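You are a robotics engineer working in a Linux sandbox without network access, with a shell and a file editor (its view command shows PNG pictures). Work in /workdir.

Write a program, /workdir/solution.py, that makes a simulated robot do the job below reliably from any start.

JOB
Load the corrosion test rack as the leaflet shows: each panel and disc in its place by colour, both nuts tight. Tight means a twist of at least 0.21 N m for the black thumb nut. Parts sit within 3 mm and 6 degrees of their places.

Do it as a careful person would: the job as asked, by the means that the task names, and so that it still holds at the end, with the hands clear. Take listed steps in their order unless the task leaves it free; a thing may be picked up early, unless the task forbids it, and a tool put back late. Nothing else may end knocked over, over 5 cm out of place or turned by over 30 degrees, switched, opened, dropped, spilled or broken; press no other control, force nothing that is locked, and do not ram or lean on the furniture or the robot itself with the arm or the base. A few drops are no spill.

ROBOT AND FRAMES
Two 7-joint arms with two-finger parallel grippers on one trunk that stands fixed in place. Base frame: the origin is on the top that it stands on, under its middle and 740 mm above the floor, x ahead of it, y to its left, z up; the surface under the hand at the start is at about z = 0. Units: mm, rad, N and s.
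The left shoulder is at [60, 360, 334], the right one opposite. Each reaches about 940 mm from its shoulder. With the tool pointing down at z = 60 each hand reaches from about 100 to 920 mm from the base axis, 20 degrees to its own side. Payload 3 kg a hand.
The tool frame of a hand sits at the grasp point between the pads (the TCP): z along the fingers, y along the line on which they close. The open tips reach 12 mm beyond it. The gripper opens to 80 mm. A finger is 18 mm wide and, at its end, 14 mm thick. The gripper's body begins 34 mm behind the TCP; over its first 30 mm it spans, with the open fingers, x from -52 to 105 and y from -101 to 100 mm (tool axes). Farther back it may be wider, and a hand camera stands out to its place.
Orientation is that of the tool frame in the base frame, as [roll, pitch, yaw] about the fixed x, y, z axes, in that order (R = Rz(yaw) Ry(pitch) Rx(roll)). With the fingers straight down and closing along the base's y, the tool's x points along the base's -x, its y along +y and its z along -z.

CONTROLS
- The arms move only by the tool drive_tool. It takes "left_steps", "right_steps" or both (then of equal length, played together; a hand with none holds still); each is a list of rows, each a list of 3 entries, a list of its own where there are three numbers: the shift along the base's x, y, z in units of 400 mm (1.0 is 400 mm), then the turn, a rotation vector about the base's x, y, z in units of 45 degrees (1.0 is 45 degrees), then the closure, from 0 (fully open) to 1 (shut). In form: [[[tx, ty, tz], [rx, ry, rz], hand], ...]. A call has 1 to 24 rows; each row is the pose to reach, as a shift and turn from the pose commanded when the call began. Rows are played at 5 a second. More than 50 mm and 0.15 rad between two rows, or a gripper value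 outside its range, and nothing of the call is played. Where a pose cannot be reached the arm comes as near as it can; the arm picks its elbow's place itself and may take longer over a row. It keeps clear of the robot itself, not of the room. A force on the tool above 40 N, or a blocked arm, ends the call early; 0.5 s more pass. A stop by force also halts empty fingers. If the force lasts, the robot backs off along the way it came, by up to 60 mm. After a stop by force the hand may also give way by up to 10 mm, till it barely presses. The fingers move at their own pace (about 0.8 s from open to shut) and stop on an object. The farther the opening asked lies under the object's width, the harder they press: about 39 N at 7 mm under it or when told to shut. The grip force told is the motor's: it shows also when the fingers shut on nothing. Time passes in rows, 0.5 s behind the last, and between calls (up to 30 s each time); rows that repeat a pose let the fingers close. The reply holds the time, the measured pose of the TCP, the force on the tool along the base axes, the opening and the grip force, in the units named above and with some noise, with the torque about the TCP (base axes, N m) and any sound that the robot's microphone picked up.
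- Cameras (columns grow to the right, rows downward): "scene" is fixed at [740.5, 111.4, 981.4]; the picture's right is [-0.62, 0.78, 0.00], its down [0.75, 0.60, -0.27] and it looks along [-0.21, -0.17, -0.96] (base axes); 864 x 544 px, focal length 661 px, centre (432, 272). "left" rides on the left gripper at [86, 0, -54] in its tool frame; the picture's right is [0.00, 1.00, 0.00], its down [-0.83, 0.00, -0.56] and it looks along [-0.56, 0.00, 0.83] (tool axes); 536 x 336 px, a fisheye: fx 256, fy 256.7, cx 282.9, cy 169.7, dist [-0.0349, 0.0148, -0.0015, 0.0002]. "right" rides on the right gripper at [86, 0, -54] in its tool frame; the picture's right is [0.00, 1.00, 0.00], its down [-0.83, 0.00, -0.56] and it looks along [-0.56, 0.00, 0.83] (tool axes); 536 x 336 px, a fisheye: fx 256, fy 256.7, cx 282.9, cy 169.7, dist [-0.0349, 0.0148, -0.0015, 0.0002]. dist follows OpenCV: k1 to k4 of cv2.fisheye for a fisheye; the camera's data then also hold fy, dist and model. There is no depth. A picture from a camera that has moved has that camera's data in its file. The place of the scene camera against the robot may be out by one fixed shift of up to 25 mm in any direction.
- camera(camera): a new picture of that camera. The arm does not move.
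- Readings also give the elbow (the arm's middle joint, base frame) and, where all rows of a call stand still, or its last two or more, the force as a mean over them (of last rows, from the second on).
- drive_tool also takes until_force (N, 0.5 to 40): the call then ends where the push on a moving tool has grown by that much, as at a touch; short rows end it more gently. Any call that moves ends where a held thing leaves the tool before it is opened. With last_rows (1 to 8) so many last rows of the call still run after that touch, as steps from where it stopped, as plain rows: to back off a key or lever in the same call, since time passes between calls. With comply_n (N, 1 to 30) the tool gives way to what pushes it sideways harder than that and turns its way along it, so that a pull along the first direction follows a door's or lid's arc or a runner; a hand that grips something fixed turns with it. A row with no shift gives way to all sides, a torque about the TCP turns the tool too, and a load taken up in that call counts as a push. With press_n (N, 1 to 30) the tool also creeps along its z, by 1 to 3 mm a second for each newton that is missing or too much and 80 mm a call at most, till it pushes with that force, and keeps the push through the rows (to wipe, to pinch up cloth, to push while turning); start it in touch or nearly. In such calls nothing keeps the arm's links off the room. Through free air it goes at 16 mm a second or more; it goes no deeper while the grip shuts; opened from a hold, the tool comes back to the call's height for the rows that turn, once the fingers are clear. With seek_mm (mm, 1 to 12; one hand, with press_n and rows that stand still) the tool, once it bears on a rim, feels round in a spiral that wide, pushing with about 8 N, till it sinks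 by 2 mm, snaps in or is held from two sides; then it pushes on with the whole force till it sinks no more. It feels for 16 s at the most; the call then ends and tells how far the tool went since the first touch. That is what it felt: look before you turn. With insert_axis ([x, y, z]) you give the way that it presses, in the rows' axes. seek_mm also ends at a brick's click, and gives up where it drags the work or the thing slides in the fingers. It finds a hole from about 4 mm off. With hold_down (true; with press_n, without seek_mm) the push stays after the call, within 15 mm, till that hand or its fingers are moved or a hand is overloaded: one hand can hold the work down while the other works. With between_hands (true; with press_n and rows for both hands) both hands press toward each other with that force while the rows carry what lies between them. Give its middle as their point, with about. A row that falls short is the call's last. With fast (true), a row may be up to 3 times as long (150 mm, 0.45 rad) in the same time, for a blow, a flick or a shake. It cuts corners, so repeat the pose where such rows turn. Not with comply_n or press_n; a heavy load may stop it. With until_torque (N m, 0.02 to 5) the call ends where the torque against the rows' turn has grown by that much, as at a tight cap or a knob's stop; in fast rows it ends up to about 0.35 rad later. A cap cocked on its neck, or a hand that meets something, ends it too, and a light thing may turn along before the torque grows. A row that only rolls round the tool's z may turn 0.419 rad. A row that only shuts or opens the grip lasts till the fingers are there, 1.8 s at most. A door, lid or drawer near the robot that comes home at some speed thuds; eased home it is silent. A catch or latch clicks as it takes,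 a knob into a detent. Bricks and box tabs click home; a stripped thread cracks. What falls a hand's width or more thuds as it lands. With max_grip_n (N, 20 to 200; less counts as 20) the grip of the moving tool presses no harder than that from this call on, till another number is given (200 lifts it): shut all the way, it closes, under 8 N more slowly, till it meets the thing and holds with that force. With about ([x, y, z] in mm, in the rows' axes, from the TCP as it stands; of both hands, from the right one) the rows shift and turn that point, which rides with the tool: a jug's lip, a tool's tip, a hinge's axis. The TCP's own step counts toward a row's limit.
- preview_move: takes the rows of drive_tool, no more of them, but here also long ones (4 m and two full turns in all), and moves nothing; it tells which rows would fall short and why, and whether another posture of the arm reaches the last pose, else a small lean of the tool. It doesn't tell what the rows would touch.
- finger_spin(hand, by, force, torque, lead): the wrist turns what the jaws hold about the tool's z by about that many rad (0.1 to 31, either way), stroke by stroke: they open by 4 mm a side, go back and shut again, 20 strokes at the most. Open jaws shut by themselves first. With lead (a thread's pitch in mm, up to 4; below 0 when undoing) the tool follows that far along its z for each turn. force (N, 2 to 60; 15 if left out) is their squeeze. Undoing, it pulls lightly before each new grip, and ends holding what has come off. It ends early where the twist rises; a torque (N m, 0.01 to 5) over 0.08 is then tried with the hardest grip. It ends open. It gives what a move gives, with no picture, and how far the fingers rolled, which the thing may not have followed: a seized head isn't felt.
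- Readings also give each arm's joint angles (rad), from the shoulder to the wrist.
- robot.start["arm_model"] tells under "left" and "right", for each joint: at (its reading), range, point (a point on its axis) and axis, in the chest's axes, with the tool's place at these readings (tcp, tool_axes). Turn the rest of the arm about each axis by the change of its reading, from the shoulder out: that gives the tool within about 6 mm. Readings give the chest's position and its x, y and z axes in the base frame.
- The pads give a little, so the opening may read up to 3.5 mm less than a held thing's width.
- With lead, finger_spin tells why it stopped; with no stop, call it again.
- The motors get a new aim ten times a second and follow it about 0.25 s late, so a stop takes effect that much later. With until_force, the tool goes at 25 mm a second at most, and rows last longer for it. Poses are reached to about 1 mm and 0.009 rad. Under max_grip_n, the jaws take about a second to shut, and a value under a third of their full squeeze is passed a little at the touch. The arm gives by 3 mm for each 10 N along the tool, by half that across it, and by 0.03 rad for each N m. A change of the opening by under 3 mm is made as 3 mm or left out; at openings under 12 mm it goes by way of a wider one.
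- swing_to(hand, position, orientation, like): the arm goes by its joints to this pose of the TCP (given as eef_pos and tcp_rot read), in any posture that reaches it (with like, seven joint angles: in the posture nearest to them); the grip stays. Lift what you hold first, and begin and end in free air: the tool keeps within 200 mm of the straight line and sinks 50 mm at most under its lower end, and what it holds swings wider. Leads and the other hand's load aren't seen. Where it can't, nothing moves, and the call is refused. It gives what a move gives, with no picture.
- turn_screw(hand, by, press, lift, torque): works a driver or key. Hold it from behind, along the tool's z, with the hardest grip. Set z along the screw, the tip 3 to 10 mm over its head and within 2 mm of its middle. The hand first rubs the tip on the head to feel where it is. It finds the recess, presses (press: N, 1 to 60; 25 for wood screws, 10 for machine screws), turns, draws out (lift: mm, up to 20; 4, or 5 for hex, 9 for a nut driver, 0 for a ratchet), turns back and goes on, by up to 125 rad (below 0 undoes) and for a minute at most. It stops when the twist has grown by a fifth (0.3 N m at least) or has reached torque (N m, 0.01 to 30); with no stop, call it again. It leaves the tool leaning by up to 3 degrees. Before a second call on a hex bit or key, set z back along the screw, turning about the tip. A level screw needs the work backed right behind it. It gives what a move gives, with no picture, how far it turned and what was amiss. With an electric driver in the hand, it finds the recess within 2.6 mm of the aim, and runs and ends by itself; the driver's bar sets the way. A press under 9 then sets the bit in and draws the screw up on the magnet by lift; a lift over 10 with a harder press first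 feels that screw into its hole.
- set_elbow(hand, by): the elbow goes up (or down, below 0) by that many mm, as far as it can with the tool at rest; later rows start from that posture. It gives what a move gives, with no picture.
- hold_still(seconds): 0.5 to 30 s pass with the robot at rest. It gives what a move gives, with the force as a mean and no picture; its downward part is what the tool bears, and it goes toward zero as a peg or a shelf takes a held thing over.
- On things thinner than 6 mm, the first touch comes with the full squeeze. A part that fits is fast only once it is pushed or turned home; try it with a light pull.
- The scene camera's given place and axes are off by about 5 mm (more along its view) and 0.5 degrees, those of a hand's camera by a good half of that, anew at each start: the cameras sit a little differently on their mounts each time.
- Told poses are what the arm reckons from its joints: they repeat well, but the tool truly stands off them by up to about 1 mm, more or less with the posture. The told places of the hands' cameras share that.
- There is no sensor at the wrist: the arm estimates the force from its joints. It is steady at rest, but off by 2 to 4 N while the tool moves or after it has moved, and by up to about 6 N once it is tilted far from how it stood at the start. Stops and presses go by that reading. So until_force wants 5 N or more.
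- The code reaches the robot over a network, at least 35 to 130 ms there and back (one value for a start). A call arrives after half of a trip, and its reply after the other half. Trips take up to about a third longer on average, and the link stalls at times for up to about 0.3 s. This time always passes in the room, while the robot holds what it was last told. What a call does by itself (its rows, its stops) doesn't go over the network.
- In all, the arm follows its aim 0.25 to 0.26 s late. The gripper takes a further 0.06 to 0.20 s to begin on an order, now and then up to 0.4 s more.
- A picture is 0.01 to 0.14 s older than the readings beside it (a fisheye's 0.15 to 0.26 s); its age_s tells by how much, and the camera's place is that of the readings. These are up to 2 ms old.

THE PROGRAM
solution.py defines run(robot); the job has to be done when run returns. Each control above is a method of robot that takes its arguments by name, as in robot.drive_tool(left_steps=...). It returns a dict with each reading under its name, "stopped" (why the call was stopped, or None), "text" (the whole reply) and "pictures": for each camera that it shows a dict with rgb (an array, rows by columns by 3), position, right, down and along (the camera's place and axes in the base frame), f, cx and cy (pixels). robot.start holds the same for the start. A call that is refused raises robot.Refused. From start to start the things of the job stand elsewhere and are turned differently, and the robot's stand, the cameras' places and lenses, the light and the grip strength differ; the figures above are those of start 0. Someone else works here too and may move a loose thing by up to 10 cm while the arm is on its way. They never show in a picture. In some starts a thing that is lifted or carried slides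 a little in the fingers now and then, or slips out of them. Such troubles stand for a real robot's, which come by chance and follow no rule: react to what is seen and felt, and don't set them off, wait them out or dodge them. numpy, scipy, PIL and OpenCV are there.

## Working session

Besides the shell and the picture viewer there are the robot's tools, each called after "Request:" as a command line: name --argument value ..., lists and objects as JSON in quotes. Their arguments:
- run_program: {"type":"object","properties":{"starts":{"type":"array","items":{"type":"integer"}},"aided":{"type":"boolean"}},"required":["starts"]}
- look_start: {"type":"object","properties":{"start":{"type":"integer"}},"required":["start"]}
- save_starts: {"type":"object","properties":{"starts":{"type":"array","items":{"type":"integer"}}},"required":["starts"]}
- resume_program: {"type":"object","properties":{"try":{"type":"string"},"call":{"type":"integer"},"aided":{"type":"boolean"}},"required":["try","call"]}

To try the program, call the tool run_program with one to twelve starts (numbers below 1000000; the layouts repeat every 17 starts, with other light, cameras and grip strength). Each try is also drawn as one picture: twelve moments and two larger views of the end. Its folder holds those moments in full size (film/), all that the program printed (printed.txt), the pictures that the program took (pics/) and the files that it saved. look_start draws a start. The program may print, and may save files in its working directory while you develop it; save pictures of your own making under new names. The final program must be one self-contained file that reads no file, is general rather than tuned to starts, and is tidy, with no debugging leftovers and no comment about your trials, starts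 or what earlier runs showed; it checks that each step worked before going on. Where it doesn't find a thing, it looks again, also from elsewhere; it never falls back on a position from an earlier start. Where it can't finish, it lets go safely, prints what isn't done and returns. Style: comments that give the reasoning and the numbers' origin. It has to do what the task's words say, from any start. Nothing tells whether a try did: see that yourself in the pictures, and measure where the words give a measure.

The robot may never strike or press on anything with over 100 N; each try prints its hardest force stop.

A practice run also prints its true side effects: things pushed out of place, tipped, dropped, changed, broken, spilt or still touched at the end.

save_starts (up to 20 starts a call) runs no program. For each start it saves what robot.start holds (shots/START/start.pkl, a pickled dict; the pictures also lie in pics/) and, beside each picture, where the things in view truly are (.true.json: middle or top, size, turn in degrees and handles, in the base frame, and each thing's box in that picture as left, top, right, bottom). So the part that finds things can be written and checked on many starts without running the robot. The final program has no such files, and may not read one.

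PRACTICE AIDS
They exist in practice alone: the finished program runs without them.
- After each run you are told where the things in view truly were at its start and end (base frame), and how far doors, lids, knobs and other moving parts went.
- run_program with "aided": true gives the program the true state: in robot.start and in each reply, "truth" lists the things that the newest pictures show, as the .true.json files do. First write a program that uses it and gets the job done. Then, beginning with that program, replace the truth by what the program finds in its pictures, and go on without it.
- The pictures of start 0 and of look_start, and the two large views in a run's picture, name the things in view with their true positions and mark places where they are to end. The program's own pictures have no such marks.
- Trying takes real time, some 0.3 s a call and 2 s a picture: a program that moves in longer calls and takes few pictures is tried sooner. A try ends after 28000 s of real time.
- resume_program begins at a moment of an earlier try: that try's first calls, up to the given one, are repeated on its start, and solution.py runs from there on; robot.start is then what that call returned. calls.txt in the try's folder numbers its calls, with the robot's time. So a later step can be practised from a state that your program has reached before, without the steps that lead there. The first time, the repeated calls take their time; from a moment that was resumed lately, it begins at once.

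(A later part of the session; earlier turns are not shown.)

```bash
cd /workdir && ls && wc -l src/*.py dev/*.py && nproc && free -g
```

```text
__pycache__
b1.py
b2.py
b3.py
b4.py
bm.py
build.sh
c1.py
c2.py
c3.py
c4.py
cal1.py
calL0.npy
calR0.npy
calR0b.npy
dev
ed.py
ends.py
exp
fit_rack.py
m2.py
mix.py
mounts9.pkl
o1.txt
o2.txt
pics
runs
shots
show.py
solution.py
src
src_v1
start0
t1.py
t10.py
t11.py
t12.py
t13.py
t14.py
t15.py
t16.py
t17.py
t2.py
t3.py
t4.py
t5.py
t6.py
t7.py
t8.py
t9.py
tools.py
tp.py
v
   220 src/a_geometry.py
   221 src/b_kit.py
   207 src/c_view.py
   103 src/d_fit.py
   267 src/e_find.py
   191 src/f_arm.py
   167 src/g_plan.py
   698 src/h_job.py
    57 dev/hooks.py
    36 dev/log.py
    35 dev/resume.py
  2202 total
2
               total        used        free      shared  buff/cache   available
Mem:               3           0           3           0           0           3
Swap:              0           0           0
```

```bash
cd /workdir && cat src/h_job.py
```

```text
# ---------------------------------------------------------------- the job

# Out to the side and above the leaflet, where a hand is in the way of neither the other one nor its view.
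PARKS = {"right": (380, -520, 330), "left": (380, 600, 330)}
# The force reading is off by up to 4 N in motion, and the loose rack slides from about 30 N on.
TOUCH, PUSH = 9, 8
# The jaws open this much beyond a part's width to let go of it.
RELEASE = 8
# The task asks for 0.21 N m. Measurements scatter by 0.06 N m, so two of them have to show a margin:
# the larger one if the grip is strong enough for that.
TIGHT, AMPLY_TIGHT = 0.25, 0.33


class Mishap(Exception):
    """A step went wrong in a way that a new attempt may mend. A part that went astray is near place."""

    def __init__(self, text, place=None):
        super().__init__(text)
        self.place = place


class Hopeless(Exception):
    """The job can't be finished."""


class Job:
    def __init__(self, robot):
        self.robot = robot
        self.arms = [Arm(robot, side) for side in PARKS]
        mat = find_mat([View(picture) for picture in robot.start["pictures"].values()])
        self.bench = Bench(mat, [arm.shoulder for arm in self.arms])
        self.todo, self.done = list(leaflet_steps()), []
        self.parked = set()
        self.shunned = []   # tool poses at which a hand met something unseen
        self.denied = []    # places of the wrist to which the robot has found no way since the last move
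        self.confirmed = None   # the part that was last found again where a doubtful picture had shown it

    # ---- getting about

    def other(self, arm):
        return self.arms[arm is self.arms[0]]

    def arms_for(self, place):
        """Both arms, first the one that has the place nearer to mid reach."""
        return sorted(self.arms, key=lambda arm: abs(np.linalg.norm((place - arm.shoulder)[:2]) - 420))

    def route(self, arm, goal, *then):
        """Poses that take a hand to goal over all that stands on the table, if it can go on through then; or None."""
        wrist = apply(goal, WRIST)
        if (any(np.linalg.norm(twist_to(goal, bad) * [1, 1, 1, 40, 40, 40]) < 20 for bad in self.shunned)
                or sum(who is arm and np.linalg.norm(wrist - place) < 20 for who, place in self.denied) > 3):
            return None
        if self.other(arm).held is None:
            self.park(self.other(arm))
        self.unwind(arm)
        for height in (self.bench.top() + 15, 290):
            path = arm.course(goal, height)
            if all(distance(self.bench.walls, apply(pose, arm.bulk)).min() > 8 for pose in path[1:-1]):
                if arm.reaches([*path, *then]):
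                    return path
                self.denied.append((arm, wrist))
                break
        return None

    def unwind(self, arm):
        """Bring a twisted arm back into its plain posture, high over the table: it may sink by 50 mm in that."""
        if arm.wound:
            arm.move(raised(arm.aim, max(0, self.bench.top() + 90 - arm.lowest(arm.aim))))
            out = unit(self.bench.within(arm.aim[:3, 3], 0, (50, -400), (200, 400)) - arm.shoulder)
            place = np.r_[arm.shoulder[:2] + 500 * unit(out[:2]), 380]
            arm.swing(tool(place, arm.bearing(place) + arm.mid_roll))
            self.parked.discard(arm)
            self.check_grip(arm)

    def follow(self, arm, *poses, **options):
        self.parked.discard(arm)
        self.denied = []
        stopped = arm.move(*poses, **options)
        self.check_grip(arm)
        if stopped:
            self.shunned.append(poses[-1])
            raise Mishap(f"the {arm.side} hand was stopped on its way")

    def travel(self, arm, path):
        self.follow(arm, *path)
        arm.tuck()

    def park(self, arm):
        if arm not in self.parked:
            self.unwind(arm)
            place = self.bench.within(PARKS[arm.side], 190, (-np.inf, FENCES[0]), (np.inf, FENCES[1]))
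            arm.move(*arm.course(tool(place), 290))
            arm.tuck()
            self.parked.add(arm)

    # ---- looking

    def look(self, arm):
        view = arm.look()
        view.bench = self.bench
        return view

    def view_of(self, arm, target, span, yaw, lean, unlike=()):
        """A picture of target from span mm away, with the tool about at that yaw and lean; None out of reach.

        It is taken from another side than the views in unlike.
        """
        space = Space(self.bench)
        changes = sorted(itertools.product(range(-180, 180, 15), (0, -10, -20, 12, 24), (0, 80)),
                         key=lambda change: np.abs(change) @ [1 / 30, 1 / 10, 1 / 40])
        for more_yaw, more_lean, more_span in changes:
            pose = tool((0, 0, 0), yaw + more_yaw, lean + more_lean)
            camera = pose @ arm.camera
            pose = shift(*(target - camera[:3, 3] - (span + more_span) * camera[:3, 2])) @ pose
            too_low = max(0, self.bench.top() + 15 - arm.lowest(pose))
            pose = shift(*(camera[:3, 2] * too_low / camera[2, 2])) @ pose
            new = all(angle((pose @ arm.camera)[:3, 3] - target, view.eye - target) > 25 for view in unlike)
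            path = new and arm.room(pose) > 0.15 and space.body_clear(pose, 25) and self.route(arm, pose)
            if path:
                self.travel(arm, path)
                return self.look(arm)
        return None

    def views_round(self, target, span, yaws=None, lean=5):
        """Pictures of target from two sides, by the arm that holds something, else the better one that can."""
        views = []
        for arm in [arm for arm in self.arms if arm.held is not None] or self.arms_for(target):
            for yaw in yaws or [arm.bearing(target) + arm.mid_roll + roll for roll in (-55, 55)]:
                view = self.view_of(arm, target, span, yaw, lean, views)
                if not view:
                    break
                views.append(view)
                if len(views) > 1:
                    return views
        return views

    def sweep(self, arm, yaw, lean):
        """Pictures of the arm's half of the table, from its end to the middle."""
        side, mat = np.sign(arm.shoulder[1]), self.bench.mat.pose
        views = [self.view_of(arm, apply(mat, (20, side * v, 0)), 380, heading(mat[:3, 0]) + yaw, lean)
                 for v in (430, 250, 70)]
        return [view for view in views if view]

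    def survey(self):
        """Look over the table, calibrate both hand cameras on the rack, and list the parts."""
        bench, views = self.bench, []
        for arm in self.arms:
            # The panels on the left would be edge-on from straight above, so that half is seen aslant.
            seen = self.sweep(arm, *((0, 24) if arm.side == "right" else (180, 12)))
            if not views:
                self.locate_rack(seen[-1:])
            side = np.sign(arm.shoulder[1])
            middle = arm.bearing(bench.rack.place) + arm.mid_roll
            close = [self.view_of(arm, bench.rack.place + 40 * Z, 200, middle + side * roll, lean)
                     for roll, lean in ((70, 20), (-20, -10), (-110, 10))]
            close = [view for view in close if view]
            arm.mount, rack = calibrate(bench.rack, close)
            if agreement(rack, close) < RACK_SURE:
                self.locate_rack(close)
                arm.mount, rack = calibrate(bench.rack, close)
            bench.rack = rack.at(levelled(rack.pose))
            arm.cast = bench.cast(seen + close)
            for view in seen + close:
                view.pose, view.cast = view.told @ arm.mount, arm.cast
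            views += seen + close
        bench.lay_out(find_flat(bench.mat, views, 36, 3)[0].pose)
        self.take_stock(views)
        for yaw in (90, -90):
            if self.missing():
                views += [view for arm in self.arms for view in self.sweep(arm, yaw, 10)]
                self.take_stock(views)

    def locate_rack(self, views=()):
        """Find the rack, which may have been moved by 100 mm; in more pictures if these don't show it."""
        bench = self.bench
        rack, seen = find_flat(bench.rack, views, 130, 9, bench.loose)
        if seen < RACK_SURE:
            rack, seen = find_flat(bench.rack, self.views_round(bench.rack.place, 330), 150, 45, bench.loose)
        if seen < RACK_SEEN:
            raise Hopeless("the rack isn't found")
        bench.rack = rack

    def track_rack(self, views, *hiding):
        """Follow the rack, which slides by some millimetres as parts go in; tells whether the views show it."""
        others = [*hiding, *self.bench.parts()]
        rack = slide(self.bench.rack, views, grid(7, 1), others)[0]
        rack = fit(rack, views, prior(np.eye(4), (5, 5, 0.7), (0.15, 0.15, 2)), others)
        if agreement(rack, views, others) < RACK_SEEN:
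            return False
        self.bench.rack = rack.at(levelled(rack.pose))
        return True

    def missing(self):
        """How many parts of each kind and colour are still needed, but neither listed nor held."""
        needed = Counter((seat.part.kind, seat.part.colour) for seat in self.todo)
        held = [arm.held for arm in self.arms if arm.held is not None]
        return needed - Counter((part.kind, part.colour) for part in self.bench.loose + held)

    def take_stock(self, views, *area):
        """List the missing parts that the views show: coloured and large ones first, which no other resembles."""
        bench, missing = self.bench, self.missing()
        for kind, colour in sorted(missing, key=lambda key: (key[1] not in HUES, -key[0].half)):
            if kind is SPACER and not any(holder.name == "white cup" for holder in bench.holders):
                bench.holders += [cup for cup, like in find_parts(CUP, "white", 1, views, bench)[:1] if like > SURE]
            count = missing[kind, colour]
            for part, like in find_parts(kind, colour, count, views, bench, *area)[:count + 2]:
                if self.missing()[kind, colour]:
                    # Only close pictures tell which way up a part is, and how it lies after a fall.
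                    plain = kind.reversible and part.tilt < 5 and like > SURE and not area
                    part = part if plain else self.inspect(part)
                    if part:
                        bench.add(part)

    def inspect(self, part, taken=()):
        """The part as close pictures from two sides show it, with those already taken; None if they don't."""
        if part.kind is TUBE and 45 < part.tilt < 135:
            # A low look at each end tells which of them is open.
            views = self.views_round(part.place, 170, [heading(part.axis) + yaw for yaw in (15, 165)], lean=-18)
        else:
            views = self.views_round(part.place, 170)
        found = find_parts(part.kind, part.colour, 1, [*views, *taken], self.bench, part.place, 1.5 * part.kind.reach)
        if not found or found[0][1] < SEEN:
            return None
        part = found[0][0]
        return part.at(part.pose @ turn(Y, 180)) if part.kind is TUBE and gaping(part, views) < 0 else part

    def search(self, place):
        """Look for the missing parts as far round a place as they are moved, or mostly roll."""
        place = self.bench.within(np.r_[place[:2], MAT_TOP], 60)
        self.take_stock(self.views_round(place, 340), place, 230)

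    # ---- picking up

    def choices(self, seat):
        """The loose parts for the seat, first those that stand upright."""
        wanted = seat.part.kind, seat.part.colour
        for yaw in (None, 0, 120, -120):
            if yaw is not None:
                self.take_stock([view for arm in self.arms for view in self.sweep(arm, yaw, 15)])
            parts = [part for part in self.bench.loose if (part.kind, part.colour) == wanted]
            if parts:
                return sorted(parts, key=lambda part: part.tilt > 20)
        raise Hopeless(f"no {seat.part.name} is to be found")

    def seat_for(self, part):
        return next(seat for seat in self.todo if seat.part.kind is part.kind)

    def plans(self, part, seat, shifting=True):
        """(arm, grasp, steepest): first the grasps in which the part can go straight to its seat.

        Then those from which it can be set down more upright, and with shifting those that just get
        it out of an awkward place; steepest is the tilt which it is then to stay under. A panel
        can't be stood up on the mat, so it is passed to the other hand instead.
        """
        space, spots = Space(self.bench, part), free_spots(self.bench, part.place, part)
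        options = grasps(self.arms_for(part.place), part)

        def onward(arm, grasp, steepest):
            held, grip = grasp.held, grasp.grip
            if steepest is None:
                return self.seatings(arm, held, grip.width, seat, space)
            if part.kind is PANEL:
                return self.passings(arm, held, space)
            return self.set_downs(arm, held, grip.width, spots, steepest, space)

        aims = [None, part.tilt - 10] + [part.tilt + 25] * shifting
        for steepest, (margin, deep) in itertools.product(aims, ((4, True), (4, False), (1.5, False))):
            dead_ends = set()
            for arm, grasp in options:
                way_on = arm, tuple(np.round(grasp.held.axis, 1)), grasp.grip
                fitting = grasp.grip is part.kind.grips[0] and angle(grasp.held.axis, -Z) < part.kind.askew
                if way_on in dead_ends or steepest is None and not fitting:
                    continue
                grasp = space.admit(grasp, margin, deep)
                if grasp and min(arm.room(grasp.pose), arm.room(raised(grasp.pose, 130))) > 0.1:
                    if next(onward(arm, grasp, steepest), None):
                        yield arm, grasp, steepest
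                    else:
                        dead_ends.add(way_on)

    def seatings(self, arm, held, width, seat, space):
        """The tool poses with the held part in its seat, each with that in which it is about to enter."""
        goal = self.bench.rack.pose @ seat.part.pose
        for pose in placings(arm, held, goal, self.bench.rack.place):
            entering, over = (goal @ seat.entry(depth) @ inv(goal) @ pose for depth in (7, -10))
            if (space.lowest(pose, goal[:3, 2], seat, width + RELEASE) is not None and space.body_clear(entering, 4)
                    and min(arm.room(pose), arm.room(raised(over, 20))) > 0.1):
                yield pose, over

    def set_downs(self, arm, held, width, spots, steepest, space):
        for spot in spots:
            for pose, rest in settings(arm, held, spot, steepest):
                if (space.body_clear(pose, 4) and space.fingers_clear(raised(pose, 0.5), width + RELEASE, 3)
                        and rest.distance(space.points).min() > 8
                        and min(arm.room(pose), arm.room(raised(pose, 130))) > 0.1):
                    yield pose, rest
< truncated lines 299-388 >
...           rest = option[1]
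            way = *np.round(rest.place / 40), *np.round(2 * rest.axis)
            if way not in prospects:
                prospects[way] = any(self.plans(rest, self.seat_for(rest), shifting=False))
            return prospects[way]

        # Best so that a hand can bring it on from there.
        first, second = (self.set_downs(arm, arm.held, arm.width, spots, steepest, space) for _ in range(2))
        for pose, rest in itertools.islice(itertools.chain(filter(promising, first), second), 80):
            path = self.route(arm, raised(pose, 20), pose)
            if path:
                break
        else:
            raise Hopeless(f"there is no place to put the {arm.held.name} down")
        self.travel(arm, path)
        arm.move(raised(pose, -2), pace=4, until_force=6)
        self.check_grip(arm)
        # A panel that topples lies on the lower finger, which has to be drawn out lengthwise.
        self.let_go(arm, -arm.pose[:3, 2] if rest.kind is PANEL else Z)
        part = self.inspect(rest)
        if part is None:
            raise Mishap(f"the {rest.name} didn't stay where it was put", rest.place)
        self.bench.add(part)

    def hand_over(self, giver):
        """Pass the held part to the other hand, which takes it as it is to be fitted; returns that arm."""
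        taker = self.other(giver)
        for pose, grasp in itertools.islice(self.passings(giver, giver.held, Space(self.bench)), 12):
            path = self.route(giver, pose)
            if path:
                self.travel(giver, path)
                path = self.route(taker, grasp.pose @ shift(z=-70), grasp.pose)
                if path:
                    break
        else:
            raise Mishap(f"the hands can't pass the {giver.held.name}")
        taker.opening = grasp.opening
        self.travel(taker, path)
        taken = not taker.move(grasp.pose, pace=8, until_force=TOUCH) and self.pinch(taker, grasp)
        if not taken:
            taker.move(path[-1])
            raise Mishap(f"the other hand missed the {giver.held.name}")
        self.let_go(giver, -giver.pose[:3, 2], 70)
        return taker

    # ---- fitting

    def sight(self, arm):
        """One picture for how the part lies in the fingers and where the rack is; tells whether that was seen."""
        view = self.look(arm)
        held = arm.held.at(arm.pose @ arm.held.pose)
        # Between flat pads it can slide along them and turn about the line on which they close.
        # Of that a panel, which is edge-on, shows only how far it has sunk.
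        free = 0 if held.kind is PANEL else 1
        slips = [x * arm.pose[:3, 0] + z * arm.pose[:3, 2] for x in range(-6 * free, 6 * free + 1) for z in range(-4, 10)]
        tries = [slide(held.at(arm.pose @ turn(Y, degrees) @ arm.held.pose), [view], np.array(slips))
                 for degrees in range(-24 * free, 24 * free + 1, 4)]
        known = prior(arm.pose, (0.1 + 2 * free, 0.5, 1 + free), (1, 0.1 + 4 * free, 1))
        tries = [fit(start, [view], known) for start in (held, max(tries, key=score)[0])]
        stayed, slid = (agreement(part, [view]) for part in tries)
        held = tries[int(slid > stayed + 0.04)]
        arm.held = held.at(inv(arm.pose) @ held.pose)

        return self.track_rack([view], held)

    def insert(self, arm, seat):
        """Bring the held part over its seat, lower it in, and leave the hand there."""
        for attempt in range(4):
            for pose, over in self.seatings(arm, arm.held, arm.width, seat, Space(self.bench)):
                near = np.linalg.norm(twist_to(arm.aim, over) * [1, 1, 1, 60, 60, 60]) < 40 and not arm.wound
                path = [over] if near else self.route(arm, over)
                if path:
                    break
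            else:
                raise Mishap(f"the hand can't bring the {seat.name}")
            self.travel(arm, path)
            if not self.sight(arm):
                self.locate_rack()
            elif self.lower(arm, seat, pose, attempt):
                return
        raise Mishap(f"the {seat.name} won't go in")

    def lower(self, arm, seat, planned, attempt):
        """Feel the held part into its seat, and tell whether it went in; if not, the hand backs out."""
        goal = self.bench.rack.pose @ seat.part.pose
        axis, is_panel = goal[:3, 2], seat.part.kind is PANEL
        home = min((goal @ turn(Z, degrees) @ inv(arm.held.pose) for degrees in range(0, 360, 180 if is_panel else 1)),
                   key=lambda pose: np.linalg.norm(twist_to(planned, pose)[3:]))
        height = Space(self.bench).lowest(home, axis, seat, arm.width + RELEASE)
        if height is None:
            return False

        def at(entry):
            return goal @ entry @ inv(goal) @ home

        def sunk():
            return seat.way - (arm.pose[:3, 3] - home[:3, 3]) @ axis

        def feel(entry, pace, force=TOUCH):
            stopped = arm.move(at(entry), pace=pace, until_force=force)
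            self.check_grip(arm)
            return stopped

        end = shift(z=height or -1.5)
        if is_panel:
            # The slot is 1.1 mm wider than the panel is thick. Rubbing round for it would turn the
            # panel between the pads, so the corner hops across till it goes down unhindered.
            for aside in map(shift, (0, 0.8, -0.8, 1.6, -1.6, 2.4, -2.4)):
                self.follow(arm, at(aside @ seat.entry(-5)), pace=10)
                if not feel(aside @ seat.entry(7), 2.5) or (at(seat.entry(4)) - arm.pose)[:3, 3] @ axis > 0:
                    # Along to the slot's end and a little beyond, upright against it, and back to the middle.
                    for inset, degrees in ((-2 - attempt, 14), (-2 - attempt, 0), (0, 0)):
                        feel(aside @ seat.entry(7, inset, degrees), 3, 2 * TOUCH)
                    feel(aside @ end, 4)
                    break
        else:
            self.follow(arm, at(seat.entry(-3)), pace=10)
            feel(end, 5)
            if sunk() < seat.least:
                arm.drive([arm.aim] * 3, press_n=PUSH, seek_mm=4 + attempt, insert_axis=(-axis).tolist())
                self.check_grip(arm)
        if sunk() < seat.least:
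            self.follow(arm, shift(*((max(sunk(), 0) + 10) * axis)) @ arm.aim, pace=10)
            return False
        return True

    def tighten(self, arm, seat):
        """Run the nut down its stud, and twist it on until it is measured to be tight."""
        place, grip = apply(arm.pose, arm.held.place), NUT.grips[0]
        over = (grip.frame[2, 3] + grip.deepest) * Z
        down = np.r_[place[:2], seat.part.place[2]] + over
        arm.held = None
        arm.jaws(arm.width + RELEASE + 4)
        arm.move(tool(place + over, heading(-arm.aim[:3, 0])))
        series = 0
        for _ in range(8):
            # It has five turns to go, of 1.5 mm each, and a call lasts for some three.
            arm.note(self.robot.finger_spin(hand=arm.side, by=31, lead=1.5, force=15, torque=AMPLY_TIGHT))
            arm.aim = arm.pose
            if arm.reply["stopped"] or arm.pose[2, 3] < down[2] - 2:
                # That stop goes by a reading which errs widely in motion, so it proves nothing.
                twist, series = self.wrench(arm, down), series + 1
                if twist > TIGHT:
                    return
                if series > 3:
                    break
        print(f"Not sure: the {seat.name} may not be tight.")

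    def wrench(self, arm, place):
        """Twist the nut at place on with the hardest grip; returns the torque that it twice withstood.

        The pads slip on the 12 ribs, and bite twice as well at one of each 30 degrees as on average:
        0.33 N m with the weakest grip, 0.7 with the strongest. So the strokes step through two ribs.
        """
        twists = [0.0]
        for yaw in arm.bearing(place) + arm.mid_roll + np.arange(30, -30, -5):
            arm.move(tool(place, yaw))
            arm.jaws(0)
            arm.drive([tool(place, yaw - degrees) for degrees in (2, 4, 6, 6)])
            # The reading is off by 0.1 N m or more after each move, but stays so while only the jaws open.
            loaded = arm.torque
            arm.jaws(arm.width + RELEASE + 4)
            arm.drive([arm.aim] * 2)
            twists = sorted([*twists, loaded - arm.torque])
            if twists[-2] > AMPLY_TIGHT:
                break
        return twists[-2]

    def standing(self, seat, views):
        """The seat's part as the views show it, there or stuck higher up; its likeness, and whether it is home."""
        self.track_rack(views, seat.part.at(self.bench.rack.pose @ seat.part.pose))
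        part = seat.part.at(self.bench.rack.pose @ seat.settled.pose)
        others = [thing for thing in self.bench.things() if not np.allclose(thing.pose, part.pose)]
        tries = [slide(part, views, shifts, others)[0]
                 for shifts in (grid(1, 1), np.arange(0, seat.way + 5)[:, None] * part.axis)]
        tries = [fit(start, views, prior(np.eye(4), (1, 1, 1.5), (2, 2, 2)), others) for start in tries]
        low, high = (likeness(seen, views, others) for seen in tries)
        seen, like = (tries[1], high) if high > low + 0.1 else (tries[0], low)
        # The task allows 3 mm and 6 degrees; the pictures err by a millimetre or so.
        return seen, like, (seen.place - part.place) @ part.axis < 3.5 and angle(seen.axis, part.axis) < 6

    def check_seat(self, arm, seat):
        """See that the part has stayed where it was let go, and has sunk all the way."""
        place = apply(self.bench.rack.pose, seat.part.place)
        views = [] if seat.part.kind is PANEL else [self.look(arm)]
        seen, like, home = self.standing(seat, views)
        if like < SEEN or not home:
            seen, like, home = self.standing(seat, views + self.views_round(place, 170))
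        # It was felt to go in, so a poor likeness alone doesn't prove it gone.
        if like > LIKELY and home:
            return
        if seat.part.kind is NUT and like > LIKELY:
            raise Hopeless(f"the {seat.name} is tight before it is down")
        if like > SEEN:
            self.bench.add(seen)
        raise Mishap(f"the {seat.name} isn't home", place)

    # ---- the steps

    def recover(self, mishap, seat):
        """Empty the hands and find what went astray; tells whether it has fallen home by itself."""
        for arm in self.arms:
            if arm.held is not None:
                self.set_down(arm)
        if mishap.place is not None and self.missing():
            place = apply(self.bench.rack.pose, seat.part.place)
            if seat is self.todo[0] and np.linalg.norm((place - mishap.place)[:2]) < 40:
                seen, like, home = self.standing(seat, self.views_round(place, 170))
                if like > SEEN:
                    if home and seat.part.kind is not NUT:
                        return True
                    self.bench.add(seen)
            if self.missing():
                self.search(mishap.place)
        return False

    def persist(self, step, seat):
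        """Try a step again and again until it tells that it is done."""
        mishap = None
        for _ in range(12):
            try:
                if mishap and self.recover(mishap, seat):
                    return
                mishap = None
                if step(seat):
                    return
            except Mishap as new:
                print(f"Trying again: {new}.")
                mishap = new if new.place is not None or not mishap else mishap
        raise Hopeless(f"the {seat.name} failed time and again")

    def make_room(self, seat):
        """Move one part out of the way that the panels would shut in; tells whether none is left."""
        bench = self.bench
        panels = [later.settled for later in self.todo if later.part.kind is PANEL]
        for part in bench.loose:
            if not part.held_up and bench.rack.distance(part.place, 130) < 130:
                bench.fitted = panels
                shut_in = not any(self.plans(part, self.seat_for(part)))
                bench.fitted = []
                picked = shut_in and self.pick(part, self.seat_for(part))
                if picked:
                    self.set_down(picked[0])
                    return False
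        return True

    def fill(self, seat):
        """Fit a part in the seat, or only stand it up first; tells whether it is fitted."""
        picked = next(filter(None, (self.pick(part, seat) for part in self.choices(seat))), None)
        if not picked:
            if not self.shunned:
                raise Hopeless(f"no hand can take the {seat.part.name} where it lies")
            self.shunned = []
            raise Mishap(f"only ways to the {seat.part.name} are left on which a hand was stopped")
        arm, steepest = picked
        if steepest is not None:
            if seat.part.kind is not PANEL:
                self.set_down(arm, steepest)
                return False
            arm = self.hand_over(arm)
        self.insert(arm, seat)
        if seat.part.kind is NUT:
            self.tighten(arm, seat)
        self.let_go(arm, (self.bench.rack.pose @ seat.part.pose)[:3, 2])
        self.check_seat(arm, seat)
        return True

    def review(self):
        """Put back on the list what later work has unseated; the nuts hold all that is on the studs."""
        views = self.views_round(self.bench.rack.place + 70 * Z, 250)
        for seat in list(self.done):
            if seat.part.kind in (PANEL, TUBE, FUNNEL):
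                _, like, home = self.standing(seat, views)
                if like < LIKELY or like > SEEN and not home:
                    self.bench.fitted.remove(seat.settled)
                    self.done.remove(seat)
                    self.todo.append(seat)

    def work_off(self):
        while self.todo:
            self.persist(self.fill, self.todo[0])
            self.done.append(self.todo.pop(0))
            self.bench.fitted.append(self.done[-1].settled)

    def run(self):
        self.survey()
        self.persist(self.make_room, self.todo[0])
        self.work_off()
        self.review()
        self.work_off()

    def leave(self):
        """Let go of what is still held, on the mat or else just over the nearest top, and take the hands away."""
        for arm in self.arms:
            if arm.held is not None:
                with suppress(Mishap, Hopeless):
                    self.set_down(arm)
            if arm.held is not None:
                arm.move(raised(arm.aim, -arm.aim[2, 3]), pace=5, until_force=TOUCH)
                self.let_go(arm, Z)
        for arm in self.arms:
            self.park(arm)


def run(robot):
    job = Job(robot)
    try:
        job.run()
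    except (Hopeless, Mishap, robot.Refused) as trouble:
        print(f"Stopped: {trouble}. Not done: {', '.join(seat.name for seat in job.todo) or 'the last look'}.")
    job.leave()
```

```bash
cd /workdir && sed -n 295,392p src/h_job.py
```

```text
                if (space.body_clear(pose, 4) and space.fingers_clear(raised(pose, 0.5), width + RELEASE, 3)
                        and rest.distance(space.points).min() > 8
                        and min(arm.room(pose), arm.room(raised(pose, 130))) > 0.1):
                    yield pose, rest

    def passings(self, arm, held, space):
        taker = self.other(arm)
        for pose, grasp in meetings(arm, taker, held):
            if all(hand.room(at @ shift(z=-back)) > 0.15 and space.body_clear(at @ shift(z=-back), 15)
                   for hand, at in ((arm, pose), (taker, grasp.pose)) for back in (0, 70)):
                yield pose, grasp

    def recognise(self, part, views, listed):
        """The part as these last pictures show it, to about half a millimetre; it replaces the one listed."""
        self.bench.loose.remove(listed)
        others = self.bench.things()
        seen, like = settle(slide(part, views, grid(7, 1), others)[0], views, others)
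        # Its colour is known by now, so clear edges will do: those of an empty place have a support below 0.2.
        if like < (LIKELY if listed is self.confirmed else SEEN) and agreement(seen, views, others) < 0.55:
            self.confirmed = self.inspect(part, views)
            if self.confirmed:
                self.bench.add(self.confirmed)
                raise Mishap(f"the {part.name} doesn't lie as was thought")
            raise Mishap(f"the {part.name} is no longer where it was", part.place)
        self.bench.add(seen)
        return seen

    def pick(self, part, seat):
        """Take a part; returns the arm and the tilt under which the part has to be set down first, if at all.

        Returns None where no hand can take it.
        """
        # The hand that is about to take a panel sees it edge-on, so that is looked at beforehand.
        if part.kind is PANEL:
            part = self.recognise(part, self.views_round(part.place, 170), part)
        for arm, grasp, steepest in self.plans(part, seat):
            path = self.route(arm, grasp.above(45), grasp.pose)
            if path:
                break
        else:
            return None
        arm.opening = grasp.opening
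        self.travel(arm, path)
        if part.kind is not PANEL:
            part = self.recognise(grasp.part, [self.look(arm)], part)
            grasp = Grasp(part, part.pose @ inv(grasp.held.pose), grasp.grip, grasp.opening)
        self.bench.loose.remove(part)

        # On a thin part that lies flat every tenth counts, so there the fingertips feel for the top.
        tips = make_fingers(grasp.opening).at(grasp.pose).skin(10)
        feel = 3 * ((tips[:, 2] - self.bench.floor(tips)).min() < 2 and np.ptp(part.rim()[:, 2]) < 8)
        stopped = (arm.move(grasp.above(22), pace=25)
                   or arm.move(grasp.above(-feel), pace=3 if feel else 6, until_force=TOUCH))
        if stopped and arm.pose[2, 3] > grasp.pose[2, 3] + max(2.5, grasp.spare):
            self.shunned.append(path[-1])
            arm.move(grasp.above(45))
            raise Mishap(f"the fingers met something above the {part.name}", part.place)
        if not self.pinch(arm, grasp):
            arm.move(grasp.above(45))
            raise Mishap(f"the jaws didn't shut on the {part.name}", part.place)
        self.follow(arm, grasp.above(30), pace=12)
        return arm, steepest

    def pinch(self, arm, grasp):
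        """Shut the jaws, and tell whether they have the part; if not, they open again."""
        arm.jaws(0, max_grip_n=grasp.part.kind.squeeze)
        # The pads give by up to 3.5 mm, and shut on nothing the jaws read 0.
        if not max(grasp.grip.width - 4.5, 1.5) < arm.gap < grasp.grip.width + 1.3:
            arm.jaws(grasp.opening)
            return False
        # The jaws draw the part to their middle; along the pads it stays as it was met.
        missed = inv(arm.pose) @ grasp.pose
        missed[1, 3] = 0
        arm.held, arm.width = Part(grasp.part.kind, grasp.part.colour, missed @ grasp.held.pose), arm.gap
        return True

    def check_grip(self, arm):
        if arm.held is not None and arm.gap < max(arm.width - 3, arm.width / 2):
            name, arm.held = arm.held.name, None
            arm.jaws(30)
            raise Mishap(f"the {name} slipped out of the fingers", arm.pose[:3, 3])

    def let_go(self, arm, axis, by=45):
        arm.held = None
        arm.jaws(arm.width + RELEASE)
        arm.drive([arm.aim] * 2)
        arm.move(shift(*(by * axis)) @ arm.aim, pace=15)

    def set_down(self, arm, steepest=181):
        """Put the held part on a free spot of the mat, and see how it has come to rest."""
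        space, spots, prospects = Space(self.bench), free_spots(self.bench, arm.pose[:3, 3]), {}

        def promising(option):
            rest = option[1]
            way = *np.round(rest.place / 40), *np.round(2 * rest.axis)
            if way not in prospects:
                prospects[way] = any(self.plans(rest, self.seat_for(rest), shifting=False))
            return prospects[way]
```

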